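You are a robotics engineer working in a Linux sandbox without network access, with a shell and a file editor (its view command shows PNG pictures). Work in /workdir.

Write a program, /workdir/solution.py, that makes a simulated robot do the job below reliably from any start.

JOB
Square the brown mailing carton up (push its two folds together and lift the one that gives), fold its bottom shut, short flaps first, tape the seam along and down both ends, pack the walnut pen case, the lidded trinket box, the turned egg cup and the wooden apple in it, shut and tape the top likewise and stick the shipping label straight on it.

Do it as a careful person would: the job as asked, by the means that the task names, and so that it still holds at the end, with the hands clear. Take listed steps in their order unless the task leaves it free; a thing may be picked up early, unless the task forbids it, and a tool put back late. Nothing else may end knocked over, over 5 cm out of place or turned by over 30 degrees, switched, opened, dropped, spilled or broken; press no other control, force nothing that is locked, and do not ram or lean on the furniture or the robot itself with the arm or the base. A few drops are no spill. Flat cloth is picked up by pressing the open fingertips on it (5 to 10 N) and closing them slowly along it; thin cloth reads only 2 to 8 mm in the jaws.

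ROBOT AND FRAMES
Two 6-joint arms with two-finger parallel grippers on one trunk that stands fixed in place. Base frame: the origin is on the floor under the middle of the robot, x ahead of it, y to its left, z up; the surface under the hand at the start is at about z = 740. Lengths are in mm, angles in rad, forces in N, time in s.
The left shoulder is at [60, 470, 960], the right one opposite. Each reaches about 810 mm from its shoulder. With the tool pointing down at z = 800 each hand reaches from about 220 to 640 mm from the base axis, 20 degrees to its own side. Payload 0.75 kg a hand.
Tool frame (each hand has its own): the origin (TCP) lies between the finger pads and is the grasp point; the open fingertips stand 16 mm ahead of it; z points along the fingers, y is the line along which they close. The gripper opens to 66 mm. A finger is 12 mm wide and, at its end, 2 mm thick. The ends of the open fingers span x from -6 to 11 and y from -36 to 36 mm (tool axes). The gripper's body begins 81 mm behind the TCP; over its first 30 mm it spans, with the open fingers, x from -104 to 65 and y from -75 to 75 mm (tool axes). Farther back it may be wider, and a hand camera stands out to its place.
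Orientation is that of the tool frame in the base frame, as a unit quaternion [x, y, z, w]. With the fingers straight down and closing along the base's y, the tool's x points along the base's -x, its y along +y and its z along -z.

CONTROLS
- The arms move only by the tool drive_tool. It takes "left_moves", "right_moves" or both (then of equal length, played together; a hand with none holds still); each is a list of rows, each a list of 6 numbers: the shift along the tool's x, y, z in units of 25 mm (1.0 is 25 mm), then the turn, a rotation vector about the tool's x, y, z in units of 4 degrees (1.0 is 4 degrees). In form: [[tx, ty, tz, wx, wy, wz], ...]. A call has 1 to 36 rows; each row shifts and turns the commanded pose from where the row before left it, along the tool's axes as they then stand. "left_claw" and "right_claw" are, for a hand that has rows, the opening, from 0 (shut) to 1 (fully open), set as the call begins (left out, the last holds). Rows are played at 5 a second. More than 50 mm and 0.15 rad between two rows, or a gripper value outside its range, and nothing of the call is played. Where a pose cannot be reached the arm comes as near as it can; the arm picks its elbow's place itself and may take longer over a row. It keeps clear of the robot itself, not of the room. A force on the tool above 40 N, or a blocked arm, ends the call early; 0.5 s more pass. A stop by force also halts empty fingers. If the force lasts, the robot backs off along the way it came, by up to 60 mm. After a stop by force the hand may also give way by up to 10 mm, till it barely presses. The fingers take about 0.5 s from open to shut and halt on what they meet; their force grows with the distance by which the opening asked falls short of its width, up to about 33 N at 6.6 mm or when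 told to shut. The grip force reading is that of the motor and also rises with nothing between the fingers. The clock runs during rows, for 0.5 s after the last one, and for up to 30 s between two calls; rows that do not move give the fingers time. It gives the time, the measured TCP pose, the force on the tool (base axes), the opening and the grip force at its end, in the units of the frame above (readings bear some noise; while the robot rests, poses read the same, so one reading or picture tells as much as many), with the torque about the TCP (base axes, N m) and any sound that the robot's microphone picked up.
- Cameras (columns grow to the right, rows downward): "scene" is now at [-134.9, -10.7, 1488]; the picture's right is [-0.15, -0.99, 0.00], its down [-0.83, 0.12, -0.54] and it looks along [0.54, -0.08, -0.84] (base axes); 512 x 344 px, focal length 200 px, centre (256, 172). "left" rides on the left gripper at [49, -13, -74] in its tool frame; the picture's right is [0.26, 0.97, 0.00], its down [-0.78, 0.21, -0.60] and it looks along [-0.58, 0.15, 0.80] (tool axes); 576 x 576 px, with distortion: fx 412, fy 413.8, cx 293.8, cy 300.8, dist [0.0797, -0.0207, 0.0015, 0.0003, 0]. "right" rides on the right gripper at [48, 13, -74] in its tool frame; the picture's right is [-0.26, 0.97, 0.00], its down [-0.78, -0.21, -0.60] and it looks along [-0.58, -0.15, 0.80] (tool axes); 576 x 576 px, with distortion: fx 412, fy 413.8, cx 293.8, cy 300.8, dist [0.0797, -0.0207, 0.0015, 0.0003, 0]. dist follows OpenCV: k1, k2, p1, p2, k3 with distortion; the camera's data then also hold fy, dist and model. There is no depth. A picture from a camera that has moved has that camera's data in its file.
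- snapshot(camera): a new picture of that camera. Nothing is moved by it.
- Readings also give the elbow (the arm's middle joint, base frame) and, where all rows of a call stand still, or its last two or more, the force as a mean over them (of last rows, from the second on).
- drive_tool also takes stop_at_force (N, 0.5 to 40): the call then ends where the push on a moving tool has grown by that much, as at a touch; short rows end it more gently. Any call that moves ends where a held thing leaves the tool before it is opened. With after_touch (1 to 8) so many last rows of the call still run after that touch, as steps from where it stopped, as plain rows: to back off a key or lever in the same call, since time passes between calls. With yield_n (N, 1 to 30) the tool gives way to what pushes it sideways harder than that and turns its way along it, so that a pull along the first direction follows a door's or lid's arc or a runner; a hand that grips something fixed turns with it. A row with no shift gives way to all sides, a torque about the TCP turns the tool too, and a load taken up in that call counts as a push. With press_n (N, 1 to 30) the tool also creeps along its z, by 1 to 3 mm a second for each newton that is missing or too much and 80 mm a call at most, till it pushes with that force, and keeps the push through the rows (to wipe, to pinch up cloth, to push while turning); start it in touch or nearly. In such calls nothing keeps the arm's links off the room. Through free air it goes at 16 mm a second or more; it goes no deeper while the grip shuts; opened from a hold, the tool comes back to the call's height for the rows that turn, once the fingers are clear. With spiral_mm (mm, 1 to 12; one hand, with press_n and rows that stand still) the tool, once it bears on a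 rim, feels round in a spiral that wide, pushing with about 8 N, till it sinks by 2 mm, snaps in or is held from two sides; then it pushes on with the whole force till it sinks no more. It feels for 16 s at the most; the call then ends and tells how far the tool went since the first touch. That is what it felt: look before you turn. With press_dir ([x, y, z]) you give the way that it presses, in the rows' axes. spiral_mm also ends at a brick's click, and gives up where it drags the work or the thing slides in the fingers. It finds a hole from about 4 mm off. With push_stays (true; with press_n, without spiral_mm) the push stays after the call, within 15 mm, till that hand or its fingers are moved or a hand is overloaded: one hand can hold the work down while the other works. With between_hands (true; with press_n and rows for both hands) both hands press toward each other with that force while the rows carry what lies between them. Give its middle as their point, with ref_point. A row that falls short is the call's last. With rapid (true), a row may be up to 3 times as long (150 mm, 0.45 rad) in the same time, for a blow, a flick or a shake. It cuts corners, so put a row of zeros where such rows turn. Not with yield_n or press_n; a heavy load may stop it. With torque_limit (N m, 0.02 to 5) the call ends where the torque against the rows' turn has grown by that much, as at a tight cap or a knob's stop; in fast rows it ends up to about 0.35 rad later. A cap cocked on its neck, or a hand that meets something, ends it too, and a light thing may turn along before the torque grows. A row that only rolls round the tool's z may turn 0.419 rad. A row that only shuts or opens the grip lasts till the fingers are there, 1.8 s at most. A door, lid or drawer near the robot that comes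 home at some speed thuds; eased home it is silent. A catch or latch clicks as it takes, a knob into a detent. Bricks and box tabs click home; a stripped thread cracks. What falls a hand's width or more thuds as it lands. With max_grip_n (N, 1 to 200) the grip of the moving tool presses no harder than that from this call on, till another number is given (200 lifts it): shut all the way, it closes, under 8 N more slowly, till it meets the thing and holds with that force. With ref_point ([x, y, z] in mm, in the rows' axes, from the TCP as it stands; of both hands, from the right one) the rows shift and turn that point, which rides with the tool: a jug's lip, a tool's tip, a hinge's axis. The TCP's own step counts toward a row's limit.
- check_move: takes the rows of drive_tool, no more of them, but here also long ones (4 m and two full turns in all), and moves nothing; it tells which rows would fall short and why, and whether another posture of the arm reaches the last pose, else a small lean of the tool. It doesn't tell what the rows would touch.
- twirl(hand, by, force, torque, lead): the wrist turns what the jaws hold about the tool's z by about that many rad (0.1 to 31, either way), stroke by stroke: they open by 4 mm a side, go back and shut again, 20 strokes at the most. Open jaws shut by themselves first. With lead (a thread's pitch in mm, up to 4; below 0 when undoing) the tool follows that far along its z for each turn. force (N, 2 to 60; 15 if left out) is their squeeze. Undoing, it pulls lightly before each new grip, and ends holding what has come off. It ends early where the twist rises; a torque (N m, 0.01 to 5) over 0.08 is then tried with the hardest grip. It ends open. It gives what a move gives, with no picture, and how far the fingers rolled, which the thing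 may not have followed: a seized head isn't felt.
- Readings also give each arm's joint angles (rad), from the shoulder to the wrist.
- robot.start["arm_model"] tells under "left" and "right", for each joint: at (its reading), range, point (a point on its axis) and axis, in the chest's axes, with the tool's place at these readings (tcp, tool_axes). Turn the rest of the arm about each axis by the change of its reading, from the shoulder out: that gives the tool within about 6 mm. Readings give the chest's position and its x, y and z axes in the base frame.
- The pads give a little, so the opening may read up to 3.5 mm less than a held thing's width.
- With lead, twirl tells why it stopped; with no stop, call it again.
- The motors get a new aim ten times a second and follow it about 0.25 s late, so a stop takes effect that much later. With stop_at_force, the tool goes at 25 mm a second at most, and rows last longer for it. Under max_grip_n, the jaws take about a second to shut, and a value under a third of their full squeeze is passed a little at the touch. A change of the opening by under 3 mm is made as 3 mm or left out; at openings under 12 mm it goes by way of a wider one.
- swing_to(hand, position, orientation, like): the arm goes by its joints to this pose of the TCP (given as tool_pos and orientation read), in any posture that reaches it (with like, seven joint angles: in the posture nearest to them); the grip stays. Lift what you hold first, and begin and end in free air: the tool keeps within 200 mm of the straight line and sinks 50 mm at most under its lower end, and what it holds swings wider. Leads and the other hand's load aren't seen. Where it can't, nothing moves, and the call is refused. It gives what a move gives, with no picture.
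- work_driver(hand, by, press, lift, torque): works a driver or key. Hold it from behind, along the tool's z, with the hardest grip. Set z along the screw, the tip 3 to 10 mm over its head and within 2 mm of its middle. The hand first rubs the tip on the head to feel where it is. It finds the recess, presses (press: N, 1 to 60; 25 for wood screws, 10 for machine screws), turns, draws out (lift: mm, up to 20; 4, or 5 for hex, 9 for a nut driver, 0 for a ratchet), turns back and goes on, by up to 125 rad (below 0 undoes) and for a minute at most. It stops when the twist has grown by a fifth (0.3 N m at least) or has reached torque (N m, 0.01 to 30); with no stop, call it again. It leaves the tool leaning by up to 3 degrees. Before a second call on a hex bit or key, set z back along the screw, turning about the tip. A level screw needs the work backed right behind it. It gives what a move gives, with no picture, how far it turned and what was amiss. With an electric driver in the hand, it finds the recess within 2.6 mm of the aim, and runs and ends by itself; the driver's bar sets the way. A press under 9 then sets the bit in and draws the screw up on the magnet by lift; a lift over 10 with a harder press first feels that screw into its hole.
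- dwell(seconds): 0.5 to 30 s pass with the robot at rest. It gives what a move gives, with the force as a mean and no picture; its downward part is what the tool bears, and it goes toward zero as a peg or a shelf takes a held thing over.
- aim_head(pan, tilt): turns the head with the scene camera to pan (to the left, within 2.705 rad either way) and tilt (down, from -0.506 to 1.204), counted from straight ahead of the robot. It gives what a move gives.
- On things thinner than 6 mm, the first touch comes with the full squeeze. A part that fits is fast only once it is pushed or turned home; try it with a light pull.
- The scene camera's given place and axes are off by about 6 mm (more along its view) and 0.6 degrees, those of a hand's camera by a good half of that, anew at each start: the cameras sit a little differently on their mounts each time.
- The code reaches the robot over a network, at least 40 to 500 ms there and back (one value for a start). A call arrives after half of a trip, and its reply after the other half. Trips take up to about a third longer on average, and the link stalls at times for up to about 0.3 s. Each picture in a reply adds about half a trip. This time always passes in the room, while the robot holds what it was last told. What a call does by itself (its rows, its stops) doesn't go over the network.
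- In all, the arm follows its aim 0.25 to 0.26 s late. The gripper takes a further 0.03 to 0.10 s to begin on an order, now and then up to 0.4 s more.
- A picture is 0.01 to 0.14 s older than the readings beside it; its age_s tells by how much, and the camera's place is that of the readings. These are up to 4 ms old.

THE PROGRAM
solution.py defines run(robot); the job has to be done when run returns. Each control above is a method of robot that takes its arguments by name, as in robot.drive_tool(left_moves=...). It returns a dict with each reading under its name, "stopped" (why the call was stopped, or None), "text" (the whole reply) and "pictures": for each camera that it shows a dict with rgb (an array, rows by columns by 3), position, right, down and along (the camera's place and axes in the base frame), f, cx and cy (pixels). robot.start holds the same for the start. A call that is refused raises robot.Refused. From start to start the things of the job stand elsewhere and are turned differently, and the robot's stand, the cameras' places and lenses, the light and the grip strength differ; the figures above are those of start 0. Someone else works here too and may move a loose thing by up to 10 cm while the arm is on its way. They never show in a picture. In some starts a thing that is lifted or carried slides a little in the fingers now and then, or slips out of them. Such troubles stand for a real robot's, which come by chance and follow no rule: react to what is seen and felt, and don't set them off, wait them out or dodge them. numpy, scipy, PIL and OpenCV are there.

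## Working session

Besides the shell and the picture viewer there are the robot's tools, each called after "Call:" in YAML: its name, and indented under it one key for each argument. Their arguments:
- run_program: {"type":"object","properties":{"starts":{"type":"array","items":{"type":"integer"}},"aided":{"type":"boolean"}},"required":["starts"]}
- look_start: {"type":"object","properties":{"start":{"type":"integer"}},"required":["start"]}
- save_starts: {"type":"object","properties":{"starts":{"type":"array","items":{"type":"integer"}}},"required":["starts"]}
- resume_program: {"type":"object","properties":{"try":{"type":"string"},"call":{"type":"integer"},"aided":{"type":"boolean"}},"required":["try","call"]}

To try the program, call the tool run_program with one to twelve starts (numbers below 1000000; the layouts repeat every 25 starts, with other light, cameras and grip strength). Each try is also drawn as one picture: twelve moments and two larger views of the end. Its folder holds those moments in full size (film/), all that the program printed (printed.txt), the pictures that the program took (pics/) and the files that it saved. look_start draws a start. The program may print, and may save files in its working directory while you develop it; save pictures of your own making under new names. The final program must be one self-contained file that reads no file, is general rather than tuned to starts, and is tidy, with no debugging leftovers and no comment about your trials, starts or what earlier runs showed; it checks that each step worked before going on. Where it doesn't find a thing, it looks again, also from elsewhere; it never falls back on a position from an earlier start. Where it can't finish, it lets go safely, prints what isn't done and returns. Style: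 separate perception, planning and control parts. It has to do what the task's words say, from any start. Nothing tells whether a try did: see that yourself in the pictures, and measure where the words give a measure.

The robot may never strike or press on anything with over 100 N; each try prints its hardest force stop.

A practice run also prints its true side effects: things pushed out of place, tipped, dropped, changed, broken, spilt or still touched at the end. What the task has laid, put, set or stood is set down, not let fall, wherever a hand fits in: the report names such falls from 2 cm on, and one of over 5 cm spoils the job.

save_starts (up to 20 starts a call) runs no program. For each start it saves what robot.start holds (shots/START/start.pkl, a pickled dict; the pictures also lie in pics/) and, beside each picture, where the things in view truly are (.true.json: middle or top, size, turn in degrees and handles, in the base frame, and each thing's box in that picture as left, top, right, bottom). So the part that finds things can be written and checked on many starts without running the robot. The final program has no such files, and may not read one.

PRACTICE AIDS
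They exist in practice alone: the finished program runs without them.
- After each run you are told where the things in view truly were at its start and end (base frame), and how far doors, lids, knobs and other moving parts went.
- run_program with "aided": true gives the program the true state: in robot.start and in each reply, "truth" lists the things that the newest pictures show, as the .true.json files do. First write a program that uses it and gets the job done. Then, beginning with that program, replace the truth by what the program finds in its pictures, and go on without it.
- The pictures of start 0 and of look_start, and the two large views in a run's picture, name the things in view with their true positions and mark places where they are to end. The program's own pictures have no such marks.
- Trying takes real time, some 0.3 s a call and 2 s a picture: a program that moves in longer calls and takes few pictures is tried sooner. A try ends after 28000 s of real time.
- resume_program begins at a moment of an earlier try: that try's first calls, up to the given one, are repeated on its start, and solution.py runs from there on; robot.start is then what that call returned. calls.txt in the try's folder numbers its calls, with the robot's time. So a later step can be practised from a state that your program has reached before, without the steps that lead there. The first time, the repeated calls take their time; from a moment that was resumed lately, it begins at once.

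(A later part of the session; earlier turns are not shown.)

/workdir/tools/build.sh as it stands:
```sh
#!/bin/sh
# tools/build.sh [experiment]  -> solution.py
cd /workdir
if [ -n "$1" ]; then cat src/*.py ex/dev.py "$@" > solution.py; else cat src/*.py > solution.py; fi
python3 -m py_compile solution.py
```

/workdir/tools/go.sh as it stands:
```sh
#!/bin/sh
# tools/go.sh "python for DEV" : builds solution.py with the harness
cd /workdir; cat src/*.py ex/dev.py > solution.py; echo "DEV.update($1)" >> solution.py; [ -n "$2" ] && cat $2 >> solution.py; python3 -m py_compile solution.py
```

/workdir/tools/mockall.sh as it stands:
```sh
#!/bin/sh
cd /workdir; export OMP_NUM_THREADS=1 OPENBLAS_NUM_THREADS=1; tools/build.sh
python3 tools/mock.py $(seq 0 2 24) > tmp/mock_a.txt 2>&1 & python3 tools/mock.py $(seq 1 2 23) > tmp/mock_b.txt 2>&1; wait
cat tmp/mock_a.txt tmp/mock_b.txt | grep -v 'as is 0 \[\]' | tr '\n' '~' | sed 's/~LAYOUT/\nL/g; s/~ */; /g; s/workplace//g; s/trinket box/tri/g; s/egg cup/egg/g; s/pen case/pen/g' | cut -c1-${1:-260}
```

```bash
cd /workdir && wc -l src/* && ls runs | tail -8
```

```text
   117 src/10_geometry.py
   110 src/20_arm.py
   172 src/25_things.py
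   209 src/30_camera.py
   116 src/32_calibration.py
   179 src/34_finding.py
    94 src/40_paths.py
   180 src/42_routes.py
   179 src/44_poses.py
   388 src/46_planner.py
   262 src/50_control.py
   200 src/60_cell.py
   213 src/62_handling.py
   260 src/64_carton.py
   244 src/66_taping.py
   118 src/70_job.py
  3041 total
072_start3
072_start7
072_start8
072_start9
073_start10
073_start7
073_start8
073_start9
```

```bash
cd /workdir && time tools/mockall.sh 200
```

```text
LAYOUT 0;  [(428, -185, -87)] ['tri', 'apple', 'pen', 'egg'] 7s; OK calls 629 pics 130 t 1182 cpu 19
L 2;  [(420, -61, -96), (390, -140, -96)] ['apple', 'egg'] 6s; rake (14, 35, -25); rake (14, 35, -25); OK calls 652 pics 150 t 1207 cpu 24
L 4;  as is 0 ['tri', 'apple', 'egg'] 1s; rake (21, 35, -55); rake (21, 35, -55); OK calls 623 pics 130 t 1185 cpu 13
L 6;  as is 0 ['tri', 'apple', 'egg'] 1s; OK calls 639 pics 147 t 1202 cpu 17
L 8;  [(389, -164, -83), (390, -110, -83)] ['tri', 'apple', 'pen', 'egg'] 2s; OK calls 635 pics 133 t 1172 cpu 16
L 10;  [(390, -110, -80)] ['tri', 'apple'] 1s; OK calls 616 pics 132 t 1148 cpu 14
L 12;  [(416, -96, -87)] ['apple', 'egg'] 1s; rake (23, 35, -40); rake (23, 35, -40); OK calls 653 pics 153 t 1238 cpu 17
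L 14;  as is 0 ['tri', 'apple', 'egg'] 1s; rake (26, 35, -40); rake (26, 35, -40); OK calls 628 pics 136 t 1189 cpu 15
L 16;  [(397, -251, -80)] ['tri', 'apple', 'pen', 'egg'] 3s; OK calls 623 pics 130 t 1165 cpu 16
L 18;  [(364, -152, -98), (378, -140, -98)] ['tri', 'apple', 'pen', 'egg'] 3s; OK calls 664 pics 149 t 1274 cpu 28
L 20;  as is 0 ['tri', 'apple', 'pen', 'egg'] 1s; OK calls 613 pics 127 t 1155 cpu 14
L 22;  [(390, -215, -89)] ['tape gun', 'tri', 'apple', 'pen', 'egg'] 8s; HIT right fixture -1 lay_gun:2292<put_aside:2361; HIT right fixture -5 lay_gun:2296<put_aside:2361; HIT right fixture 0 take_gu
L 24;  as is 0 ['tri', 'apple', 'egg'] 1s; HIT right label -7 move_item:2248<<genexpr>:2354; HIT right label -5 begin:2048<put_down:2254; OK calls 618 pics 135 t 1177 cpu 16
L 1;  [(409, -176, -87)] ['tri', 'apple', 'pen', 'egg'] 6s; OK calls 656 pics 146 t 1248 cpu 25
L 3;  [(370, -106, -80), (390, -155, -80)] ['tape gun', 'apple', 'egg'] 10s; rake (14, 25, -25); rake (14, 25, -25); OK calls 652 pics 142 t 1229 cpu 28
L 5;  [(393, -197, -82)] ['tri', 'apple', 'pen'] 4s; OK calls 614 pics 128 t 1145 cpu 18
L 7;  [(385, -261, -84), (390, -200, -84)] ['tri', 'apple', 'pen', 'egg'] 6s; OK calls 639 pics 133 t 1195 cpu 20
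L 9;  [(390, -170, -95)] ['tri', 'apple', 'egg'] 4s; OK calls 625 pics 134 t 1181 cpu 19
L 11;  [(417, -290, -80), (402, -200, -80)] ['tri', 'apple', 'pen', 'egg'] 6s; OK calls 639 pics 133 t 1199 cpu 20
L 13;  [(402, -140, -94)] ['tri', 'apple', 'egg'] 2s; rake (6, 52, -55); rake (6, 52, -55); OK calls 643 pics 143 t 1224 cpu 19
L 15;  [(382, -118, -90)] ['tri', 'apple', 'pen', 'egg'] 4s; OK calls 623 pics 130 t 1157 cpu 18
L 17;  as is 0 ['tri', 'apple', 'pen'] 1s; OK calls 602 pics 125 t 1128 cpu 13
L 19;  [(414, -200, -82)] ['tri', 'egg'] 1s; rake (24, 45, -25); rake (24, 45, -25); OK calls 666 pics 153 t 1259 cpu 20
L 21;  as is 0 ['tri', 'apple', 'egg'] 1s; rake (20, 35, -25); rake (20, 35, -25); OK calls 627 pics 136 t 1189 cpu 15
L 23;  [(392, -139, -91), (402, -110, -91)] ['apple', 'pen', 'egg'] 4s; OK calls 622 pics 131 t 1152 cpu 15; 
real	4m4.972s
user	7m45.726s
sys	0m6.956s
```

```bash
cd /workdir && tools/go.sh "tries=4" && cp -r src tmp/src_074 && wc -l solution.py
```

```text
3208 solution.py
```

Call:
run_program:
  starts: [8,9,0,2,5,6]
  aided: true

```text
start 8: the program ran to its end; ended at 2437 s after 1324 calls; force stops 0; side effects: none; picture: runs/074_start8/film.png
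truly, at the start (base frame, mm): brown mailing carton middle [381.0, -166.0, 742.0], turned -73.0 degrees; walnut pen case middle [608.0, -129.0, 753.0], turned -177.0 degrees; brown mailing carton inside top [338.0, -179.0, 813.0], turned -73.0 degrees; lidded trinket box middle [348.0, 94.0, 761.0], turned 77.0 degrees; turned egg cup middle [297.0, 12.0, 761.0], turned -122.0 degrees; wooden apple middle [465.0, 20.0, 760.0], turned 117.0 degrees; shipping label middle [610.0, 31.0, 815.0], turned -84.0 degrees; brown mailing carton back bottom flap middle [338.0, -325.0, 751.0], turned to 0.0 degrees (shut 90.0, open 0.0); brown mailing carton front bottom flap middle [298.0, -191.0, 742.0], turned to 0.0 degrees (shut 90.0, open 0.0); brown mailing carton back wall middle [421.0, -300.0, 751.0], turned to 178.0 degrees (shut 90.0, open 0.0); brown mailing carton left bottom flap middle [292.0, -156.0, 748.0], turned to 0.0 degrees (shut 90.0, open 0.0); brown mailing carton left wall middle [371.0, -132.0, 748.0], turned to 2.0 degrees (shut 90.0, open 0.0); brown mailing carton left top flap middle [450.0, -109.0, 748.0], turned to 0.0 degrees (shut 90.0, open 0.0); brown mailing carton back top flap middle [504.0, -275.0, 751.0], turned to 0.0 degrees (shut 90.0, open 0.0); brown mailing carton front top flap middle [464.0, -141.0, 742.0], turned to 0.0 degrees (shut 90.0, open 0.0); label feeder middle [643.0, 34.0, 777.0], turned -84.0 degrees
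truly, at the end (base frame, mm): brown mailing carton middle [437.0, -34.0, 792.0], turned -46.0 degrees; shipping label middle [610.0, 31.0, 815.0], turned -84.0 degrees; red tape gun middle [425.0, -498.0, 769.0], turned 13.0 degrees
truly, parts that move: brown mailing carton back bottom flap turns from 90 (shut) to 0 (open) degrees: 0 at the start, 0 to 90.3 on the way, 90.1 at the end; brown mailing carton front bottom flap turns from 90 (shut) to 0 (open) degrees: 0 at the start, 0 to 90.4 on the way, 90 at the end; brown mailing carton back wall turns from 90 (shut) to 0 (open) degrees: 178 at the start, 45 to 178 on the way, 89 at the end; brown mailing carton left bottom flap turns from 90 (shut) to 0 (open) degrees: 0 at the start, 0 to 93.3 on the way, 89.7 at the end; brown mailing carton left wall turns from 90 (shut) to 0 (open) degrees: 2 at the start, 2 to 135 on the way, 91 at the end; brown mailing carton left top flap turns from 90 (shut) to 0 (open) degrees: 0 at the start, 0 to 103.7 on the way, 89.9 at the end; brown mailing carton back top flap turns from 90 (shut) to 0 (open) degrees: 0 at the start, -119.7 to 90.3 on the way, 90.2 at the end; brown mailing carton front top flap turns from 90 (shut) to 0 (open) degrees: 0 at the start, -114.4 to 90.3 on the way, 90.3 at the end
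Trouble with the step 'make room': the trinket box has been moved.
failed at call 100
Trouble with the step 'tape the bottom': the tape has torn.
failed at call 482
Trouble with the step 'tape the bottom': the tape has torn.
failed at call 622
Trouble with the step 'tape the top': the roller doesn't run along the seam.
failed at call 1165
Trouble with the step 'tape the top': the tape isn't on all of the seam.
failed at call 1324
ended at call 1324

start 9: the program ran to its end; ended at 1786 s after 977 calls; force stops 0; side effects: none; picture: runs/074_start9/film.png
truly, at the start (base frame, mm): brown mailing carton middle [353.0, -177.0, 742.0], turned -95.0 degrees; walnut pen case middle [643.0, -124.0, 753.0], turned -120.0 degrees; brown mailing carton inside top [308.0, -173.0, 813.0], turned -95.0 degrees; lidded trinket box middle [434.0, 142.0, 761.0], turned -147.0 degrees; turned egg cup middle [303.0, 91.0, 761.0], turned 168.0 degrees; wooden apple middle [388.0, 54.0, 760.0], turned 106.0 degrees; shipping label middle [638.0, 89.0, 815.0], turned -68.0 degrees; brown mailing carton left wall middle [356.0, -142.0, 748.0], turned to 2.0 degrees (shut 90.0, open 0.0); brown mailing carton left top flap middle [438.0, -150.0, 748.0], turned to 0.0 degrees (shut 90.0, open 0.0); brown mailing carton front top flap middle [439.0, -185.0, 742.0], turned to 0.0 degrees (shut 90.0, open 0.0); brown mailing carton left bottom flap middle [274.0, -135.0, 748.0], turned to 0.0 degrees (shut 90.0, open 0.0); brown mailing carton front bottom flap middle [267.0, -169.0, 742.0], turned to 0.0 degrees (shut 90.0, open 0.0); brown mailing carton back wall middle [340.0, -317.0, 751.0], turned to 178.0 degrees (shut 90.0, open 0.0); brown mailing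 carton back top flap middle [426.0, -325.0, 751.0], turned to 0.0 degrees (shut 90.0, open 0.0); brown mailing carton back bottom flap middle [254.0, -309.0, 751.0], turned to 0.0 degrees (shut 90.0, open 0.0); label feeder middle [669.0, 102.0, 777.0], turned -68.0 degrees
truly, at the end (base frame, mm): brown mailing carton middle [430.0, -38.0, 792.0], turned -48.0 degrees; shipping label middle [404.0, -69.0, 845.0], turned -137.0 degrees
truly, parts that move: brown mailing carton left wall turns from 90 (shut) to 0 (open) degrees: 2 at the start, 2 to 135 on the way, 90.4 at the end; brown mailing carton left top flap turns from 90 (shut) to 0 (open) degrees: 0 at the start, 0 to 95.2 on the way, 89.9 at the end; brown mailing carton front top flap turns from 90 (shut) to 0 (open) degrees: 0 at the start, -117.2 to 90.3 on the way, 90.3 at the end; brown mailing carton left bottom flap turns from 90 (shut) to 0 (open) degrees: 0 at the start, 0 to 92.1 on the way, 89.7 at the end; brown mailing carton front bottom flap turns from 90 (shut) to 0 (open) degrees: 0 at the start, -0.5 to 90.4 on the way, 90 at the end; brown mailing carton back wall turns from 90 (shut) to 0 (open) degrees: 178 at the start, 45 to 178 on the way, 89.6 at the end; brown mailing carton back top flap turns from 90 (shut) to 0 (open) degrees: 0 at the start, -123.1 to 90.4 on the way, 90.2 at the end; brown mailing carton back bottom flap turns from 90 (shut) to 0 (open) degrees: 0 at the start, -0.4 to 90.3 on the way, 90.1 at the end
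Trouble with the step 'make room': a move was stopped (stopped in row 1 (right hand): the held thing left the tool; the commanded pose is now the measured one).
failed at call 63
ended at call 977

start 0: the program ran to its end; ended at 1534 s after 920 calls; force stops 1, the hardest at 40 N; side effects: order carton back top is still touched; order carton front top is still touched; picture: runs/074_start0/film.png
truly, at the start (base frame, mm): walnut pen case middle [636.0, -228.0, 753.0], turned 27.0 degrees; brown mailing carton inside top [409.0, -170.0, 813.0], turned -115.0 degrees; lidded trinket box middle [300.0, 0.0, 761.0], turned -50.0 degrees; turned egg cup middle [515.0, -1.0, 761.0], turned 166.0 degrees; wooden apple middle [427.0, 49.0, 760.0], turned -76.0 degrees; shipping label middle [596.0, 50.0, 815.0], turned -96.0 degrees; brown mailing carton left bottom flap middle [389.0, -123.0, 748.0], turned to 0.0 degrees (shut 90.0, open 0.0); brown mailing carton front bottom flap middle [371.0, -153.0, 742.0], turned to 0.0 degrees (shut 90.0, open 0.0); brown mailing carton back bottom flap middle [312.0, -280.0, 751.0], turned to 0.0 degrees (shut 90.0, open 0.0); brown mailing carton back wall middle [390.0, -316.0, 751.0], turned to 178.0 degrees (shut 90.0, open 0.0); brown mailing carton left wall middle [464.0, -157.0, 748.0], turned to 2.0 degrees (shut 90.0, open 0.0); label feeder middle [629.0, 46.0, 777.0], turned -96.0 degrees; brown mailing carton back top flap middle [468.0, -353.0, 751.0], turned to 0.0 degrees (shut 90.0, open 0.0); brown mailing carton front top flap middle [527.0, -226.0, 742.0], turned to 0.0 degrees (shut 90.0, open 0.0); brown mailing carton left top flap middle [539.0, -192.0, 748.0], turned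 to 0.0 degrees (shut 90.0, open 0.0)
truly, at the end (base frame, mm): brown mailing carton middle [413.0, -15.0, 792.0], turned -33.0 degrees; walnut pen case middle [367.0, -82.0, 761.0], turned 146.0 degrees; lidded trinket box middle [397.0, -41.0, 765.0], turned 156.0 degrees; turned egg cup middle [398.0, -102.0, 795.0], turned -108.0 degrees; wooden apple middle [343.0, -66.0, 794.0], turned -125.0 degrees; shipping label middle [596.0, 50.0, 815.0], turned -96.0 degrees; brown mailing carton front top flap middle [411.0, -19.0, 878.0], turned to 8.0 degrees (shut 90.0, open 0.0); brown mailing carton back top flap middle [338.0, -131.0, 879.0], turned to 8.5 degrees (shut 90.0, open 0.0); brown mailing carton right top flap middle [436.0, -115.0, 851.0], turned to 70.8 degrees (shut 90.0, open 0.0); brown mailing carton left top flap middle [313.0, -35.0, 852.0], turned to 70.1 degrees (shut 90.0, open 0.0); brown mailing carton back wall middle [335.0, -135.0, 793.0], turned to 90.1 degrees (shut 90.0, open 0.0); brown mailing carton right wall middle [464.0, -133.0, 793.0], turned to 89.9 degrees (shut 90.0, open 0.0); brown mailing carton left wall middle [284.0, -17.0, 793.0], turned to 89.9 degrees (shut 90.0, open 0.0); brown mailing carton right bottom flap middle [434.0, -114.0, 746.0], turned to 89.7 degrees (shut 90.0, open 0.0); brown mailing carton left bottom flap middle [314.0, -37.0, 746.0], turned to 89.7 degrees (shut 90.0, open 0.0); brown mailing carton front bottom flap middle [394.0, -45.0, 742.0], turned to 89.9 degrees (shut 90.0, open 0.0)
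truly, parts that move: brown mailing carton left bottom flap turns from 90 (shut) to 0 (open) degrees: 0 at the start, 0 to 93.8 on the way, 89.7 at the end; brown mailing carton front bottom flap turns from 90 (shut) to 0 (open) degrees: 0 at the start, -2.8 to 90.4 on the way, 89.9 at the end; brown mailing carton back bottom flap turns from 90 (shut) to 0 (open) degrees: 0 at the start, -1.3 to 90.3 on the way, 90.1 at the end; brown mailing carton back wall turns from 90 (shut) to 0 (open) degrees: 178 at the start, 45 to 178 on the way, 90.1 at the end; brown mailing carton left wall turns from 90 (shut) to 0 (open) degrees: 2 at the start, 2 to 135 on the way, 89.9 at the end; brown mailing carton back top flap turns from 90 (shut) to 0 (open) degrees: 0 at the start, -120.6 to 66.3 on the way, 8.5 at the end; brown mailing carton front top flap turns from 90 (shut) to 0 (open) degrees: 0 at the start, -118.3 to 64.2 on the way, 8 at the end; brown mailing carton left top flap turns from 90 (shut) to 0 (open) degrees: 0 at the start, 0 to 100.8 on the way, 70.1 at the end
Trouble with the step 'fold the top shut': a move was stopped (stopped in row 2 (right hand): the force on the tool passed its limit at 40 N (the readings are from after the stop); the commanded pose is now the measured one).
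failed at call 815
Trouble with the step 'fold the top shut': the left arm can't pass [399.  19. 901.].
failed at call 844
Trouble with the step 'fold the top shut': the left arm can't pass [399.  19. 901.].
failed at call 868
Trouble with the step 'fold the top shut': the left arm can't pass [399.  20. 901.].
failed at call 895
Trouble with the step 'fold the top shut': the left arm can't pass [399.  20. 901.].
failed at call 920
ended at call 920

start 2: the program ran to its end; ended at 1509 s after 929 calls; force stops 0; side effects: order carton back top is still touched; order carton front top is still touched; picture: runs/074_start2/film.png
truly, at the start (base frame, mm): brown mailing carton middle [427.0, -62.0, 742.0], turned -106.0 degrees; walnut pen case middle [642.0, -150.0, 753.0], turned -83.0 degrees; brown mailing carton inside top [384.0, -50.0, 813.0], turned -106.0 degrees; lidded trinket box middle [454.0, 193.0, 761.0], turned 31.0 degrees; turned egg cup middle [445.0, 114.0, 761.0], turned 172.0 degrees; wooden apple middle [282.0, 46.0, 760.0], turned -121.0 degrees; shipping label middle [599.0, 88.0, 815.0], turned -76.0 degrees; brown mailing carton back bottom flap middle [305.0, -172.0, 751.0], turned to 0.0 degrees (shut 90.0, open 0.0); brown mailing carton back wall middle [388.0, -197.0, 751.0], turned to 178.0 degrees (shut 90.0, open 0.0); brown mailing carton front bottom flap middle [344.0, -38.0, 742.0], turned to 0.0 degrees (shut 90.0, open 0.0); brown mailing carton left bottom flap middle [358.0, -6.0, 748.0], turned to 0.0 degrees (shut 90.0, open 0.0); brown mailing carton left wall middle [437.0, -29.0, 748.0], turned to 2.0 degrees (shut 90.0, open 0.0); brown mailing carton back top flap middle [471.0, -221.0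, 751.0], turned to 0.0 degrees (shut 90.0, open 0.0); brown mailing carton front top flap middle [510.0, -87.0, 742.0], turned to 0.0 degrees (shut 90.0, open 0.0); brown mailing carton left top flap middle [516.0, -52.0, 748.0], turned to 0.0 degrees (shut 90.0, open 0.0); label feeder middle [631.0, 96.0, 777.0], turned -76.0 degrees
truly, at the end (base frame, mm): brown mailing carton middle [407.0, -9.0, 793.0], turned -31.0 degrees; walnut pen case middle [366.0, -80.0, 761.0], turned -31.0 degrees; lidded trinket box middle [391.0, -39.0, 765.0], turned 1.0 degrees; turned egg cup middle [396.0, -99.0, 795.0], turned -129.0 degrees; wooden apple middle [335.0, -62.0, 794.0], turned 56.0 degrees; shipping label middle [599.0, 88.0, 815.0], turned -76.0 degrees; brown mailing carton front top flap middle [403.0, -15.0, 878.0], turned to 13.0 degrees (shut 90.0, open 0.0); brown mailing carton back top flap middle [338.0, -124.0, 878.0], turned to 15.0 degrees (shut 90.0, open 0.0); brown mailing carton right top flap middle [432.0, -106.0, 846.0], turned to 78.9 degrees (shut 90.0, open 0.0); brown mailing carton left top flap middle [308.0, -34.0, 845.0], turned to 80.3 degrees (shut 90.0, open 0.0); brown mailing carton back wall middle [333.0, -132.0, 793.0], turned to 89.6 degrees (shut 90.0, open 0.0); brown mailing carton left wall middle [278.0, -16.0, 793.0], turned to 90.4 degrees (shut 90.0, open 0.0); brown mailing carton right bottom flap middle [431.0, -106.0, 746.0], turned to 89.7 degrees (shut 90.0, open 0.0); brown mailing carton left bottom flap middle [308.0, -34.0, 746.0], turned to 89.7 degrees (shut 90.0, open 0.0); brown mailing carton back bottom flap middle [351.0, -101.0, 742.0], turned to 89.9 degrees (shut 90.0, open 0.0); brown mailing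 carton front bottom flap middle [389.0, -39.0, 742.0], turned to 89.9 degrees (shut 90.0, open 0.0)
truly, parts that move: brown mailing carton back bottom flap turns from 90 (shut) to 0 (open) degrees: 0 at the start, 0 to 90.3 on the way, 89.9 at the end; brown mailing carton back wall turns from 90 (shut) to 0 (open) degrees: 178 at the start, 45 to 178 on the way, 89.6 at the end; brown mailing carton front bottom flap turns from 90 (shut) to 0 (open) degrees: 0 at the start, 0 to 90.3 on the way, 89.9 at the end; brown mailing carton left bottom flap turns from 90 (shut) to 0 (open) degrees: 0 at the start, 0 to 94.4 on the way, 89.7 at the end; brown mailing carton left wall turns from 90 (shut) to 0 (open) degrees: 2 at the start, 2 to 135 on the way, 90.4 at the end; brown mailing carton back top flap turns from 90 (shut) to 0 (open) degrees: 0 at the start, -123.5 to 70.5 on the way, 15 at the end; brown mailing carton front top flap turns from 90 (shut) to 0 (open) degrees: 0 at the start, -115.7 to 65 on the way, 13 at the end; brown mailing carton left top flap turns from 90 (shut) to 0 (open) degrees: 0 at the start, 0 to 101.7 on the way, 80.3 at the end
Trouble with the step 'fold the top shut': the long flap doesn't go down.
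failed at call 828
Trouble with the step 'fold the top shut': the left arm can't pass [403.  18. 901.].
failed at call 856
Trouble with the step 'fold the top shut': the left arm can't pass [403.  18. 901.].
failed at call 881
Trouble with the step 'fold the top shut': the left arm can't pass [403.  19. 901.].
failed at call 905
Trouble with the step 'fold the top shut': the left arm can't pass [403.  19. 901.].
failed at call 929
ended at call 929

start 5: the program ran to its end; ended at 1478 s after 939 calls; force stops 0; side effects: none; picture: runs/074_start5/film.png
truly, at the start (base frame, mm): brown mailing carton middle [401.0, -196.0, 742.0], turned -92.0 degrees; walnut pen case middle [604.0, -166.0, 753.0], turned 149.0 degrees; brown mailing carton inside top [356.0, -195.0, 813.0], turned -92.0 degrees; lidded trinket box middle [313.0, 18.0, 761.0], turned -132.0 degrees; turned egg cup middle [569.0, 111.0, 761.0], turned -31.0 degrees; wooden apple middle [409.0, 2.0, 760.0], turned -87.0 degrees; shipping label middle [560.0, 2.0, 815.0], turned -90.0 degrees; brown mailing carton back wall middle [396.0, -336.0, 751.0], turned to 178.0 degrees (shut 90.0, open 0.0); brown mailing carton back top flap middle [483.0, -338.0, 751.0], turned to 0.0 degrees (shut 90.0, open 0.0); brown mailing carton back bottom flap middle [310.0, -333.0, 751.0], turned to 0.0 degrees (shut 90.0, open 0.0); brown mailing carton left bottom flap middle [319.0, -158.0, 748.0], turned to 0.0 degrees (shut 90.0, open 0.0); brown mailing carton left wall middle [402.0, -161.0, 748.0], turned to 2.0 degrees (shut 90.0, open 0.0); brown mailing carton front top flap middle [487.0, -198.0, 742.0], turned to 0.0 degrees (shut 90.0, open 0.0); label feeder middle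 [593.0, 3.0, 777.0], turned -90.0 degrees; red tape gun middle [382.0, -587.0, 769.0], turned 12.0 degrees; brown mailing carton front bottom flap middle [314.0, -193.0, 742.0], turned to 0.0 degrees (shut 90.0, open 0.0)
truly, at the end (base frame, mm): brown mailing carton middle [440.0, -35.0, 792.0], turned -47.0 degrees; shipping label middle [408.0, -60.0, 845.0], turned -137.0 degrees; red tape gun middle [380.0, -584.0, 769.0], turned 12.0 degrees
truly, parts that move: brown mailing carton back wall turns from 90 (shut) to 0 (open) degrees: 178 at the start, 45 to 178 on the way, 88.6 at the end; brown mailing carton back top flap turns from 90 (shut) to 0 (open) degrees: 0 at the start, -125.3 to 90.4 on the way, 90.2 at the end; brown mailing carton back bottom flap turns from 90 (shut) to 0 (open) degrees: 0 at the start, -1.1 to 90.2 on the way, 90.1 at the end; brown mailing carton left bottom flap turns from 90 (shut) to 0 (open) degrees: 0 at the start, -0.2 to 94.7 on the way, 89.7 at the end; brown mailing carton left wall turns from 90 (shut) to 0 (open) degrees: 2 at the start, 2 to 135 on the way, 91.4 at the end; brown mailing carton front top flap turns from 90 (shut) to 0 (open) degrees: 0 at the start, -106.2 to 90.3 on the way, 90.3 at the end; brown mailing carton front bottom flap turns from 90 (shut) to 0 (open) degrees: 0 at the start, -3.5 to 90.3 on the way, 90 at the end; brown mailing carton left top flap turns from 90 (shut) to 0 (open) degrees: 0 at the start, 0 to 96.7 on the way, 89.9 at the end
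ended at call 939

start 6: the program ran to its end; ended at 1703 s after 1002 calls; force stops 0; side effects: none; picture: runs/074_start6/film.png
truly, at the start (base frame, mm): brown mailing carton middle [405.0, -150.0, 742.0], turned -90.0 degrees; walnut pen case middle [634.0, -157.0, 753.0], turned -132.0 degrees; brown mailing carton inside top [360.0, -150.0, 813.0], turned -90.0 degrees; lidded trinket box middle [290.0, 33.0, 761.0], turned 28.0 degrees; turned egg cup middle [325.0, 128.0, 761.0], turned 39.0 degrees; wooden apple middle [458.0, 154.0, 760.0], turned 101.0 degrees; shipping label middle [598.0, 80.0, 815.0], turned -90.0 degrees; brown mailing carton back top flap middle [491.0, -290.0, 751.0], turned to 0.0 degrees (shut 90.0, open 0.0); brown mailing carton back wall middle [405.0, -290.0, 751.0], turned to 178.0 degrees (shut 90.0, open 0.0); brown mailing carton back bottom flap middle [319.0, -290.0, 751.0], turned to 0.0 degrees (shut 90.0, open 0.0); brown mailing carton front top flap middle [491.0, -150.0, 742.0], turned to 0.0 degrees (shut 90.0, open 0.0); brown mailing carton left top flap middle [487.0, -115.0, 748.0], turned to 0.0 degrees (shut 90.0, open 0.0); brown mailing carton left wall middle [405.0, -115.0, 748.0], turned to 2.0 degrees (shut 90.0, open 0.0); brown mailing carton front bottom flap middle [319.0, -150.0, 742.0], turned to 0.0 degrees (shut 90.0, open 0.0); brown mailing carton left bottom flap middle [323.0, -115.0, 748.0], turned to 0.0 degrees (shut 90.0, open 0.0); red tape gun middle [434.0, -526.0, 769.0], turned 10.0 degrees
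truly, at the end (base frame, mm): brown mailing carton middle [426.0, -33.0, 792.0], turned -46.0 degrees; shipping label middle [399.0, -57.0, 845.0], turned -136.0 degrees; red tape gun middle [440.0, -525.0, 769.0], turned 10.0 degrees
truly, parts that move: brown mailing carton back top flap turns from 90 (shut) to 0 (open) degrees: 0 at the start, -120.7 to 90.3 on the way, 90.2 at the end; brown mailing carton back wall turns from 90 (shut) to 0 (open) degrees: 178 at the start, 45 to 178 on the way, 88.1 at the end; brown mailing carton back bottom flap turns from 90 (shut) to 0 (open) degrees: 0 at the start, -1.7 to 90.3 on the way, 90 at the end; brown mailing carton front top flap turns from 90 (shut) to 0 (open) degrees: 0 at the start, -117.7 to 90.3 on the way, 90.2 at the end; brown mailing carton left top flap turns from 90 (shut) to 0 (open) degrees: 0 at the start, 0 to 94.5 on the way, 89.9 at the end; brown mailing carton left wall turns from 90 (shut) to 0 (open) degrees: 2 at the start, 2 to 135 on the way, 91.9 at the end; brown mailing carton front bottom flap turns from 90 (shut) to 0 (open) degrees: 0 at the start, -2.2 to 90.3 on the way, 90 at the end; brown mailing carton left bottom flap turns from 90 (shut) to 0 (open) degrees: 0 at the start, 0 to 92.3 on the way, 89.7 at the end
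Trouble with the step 'pack the pen case': the pen case has been moved.
failed at call 573
ended at call 1002
```

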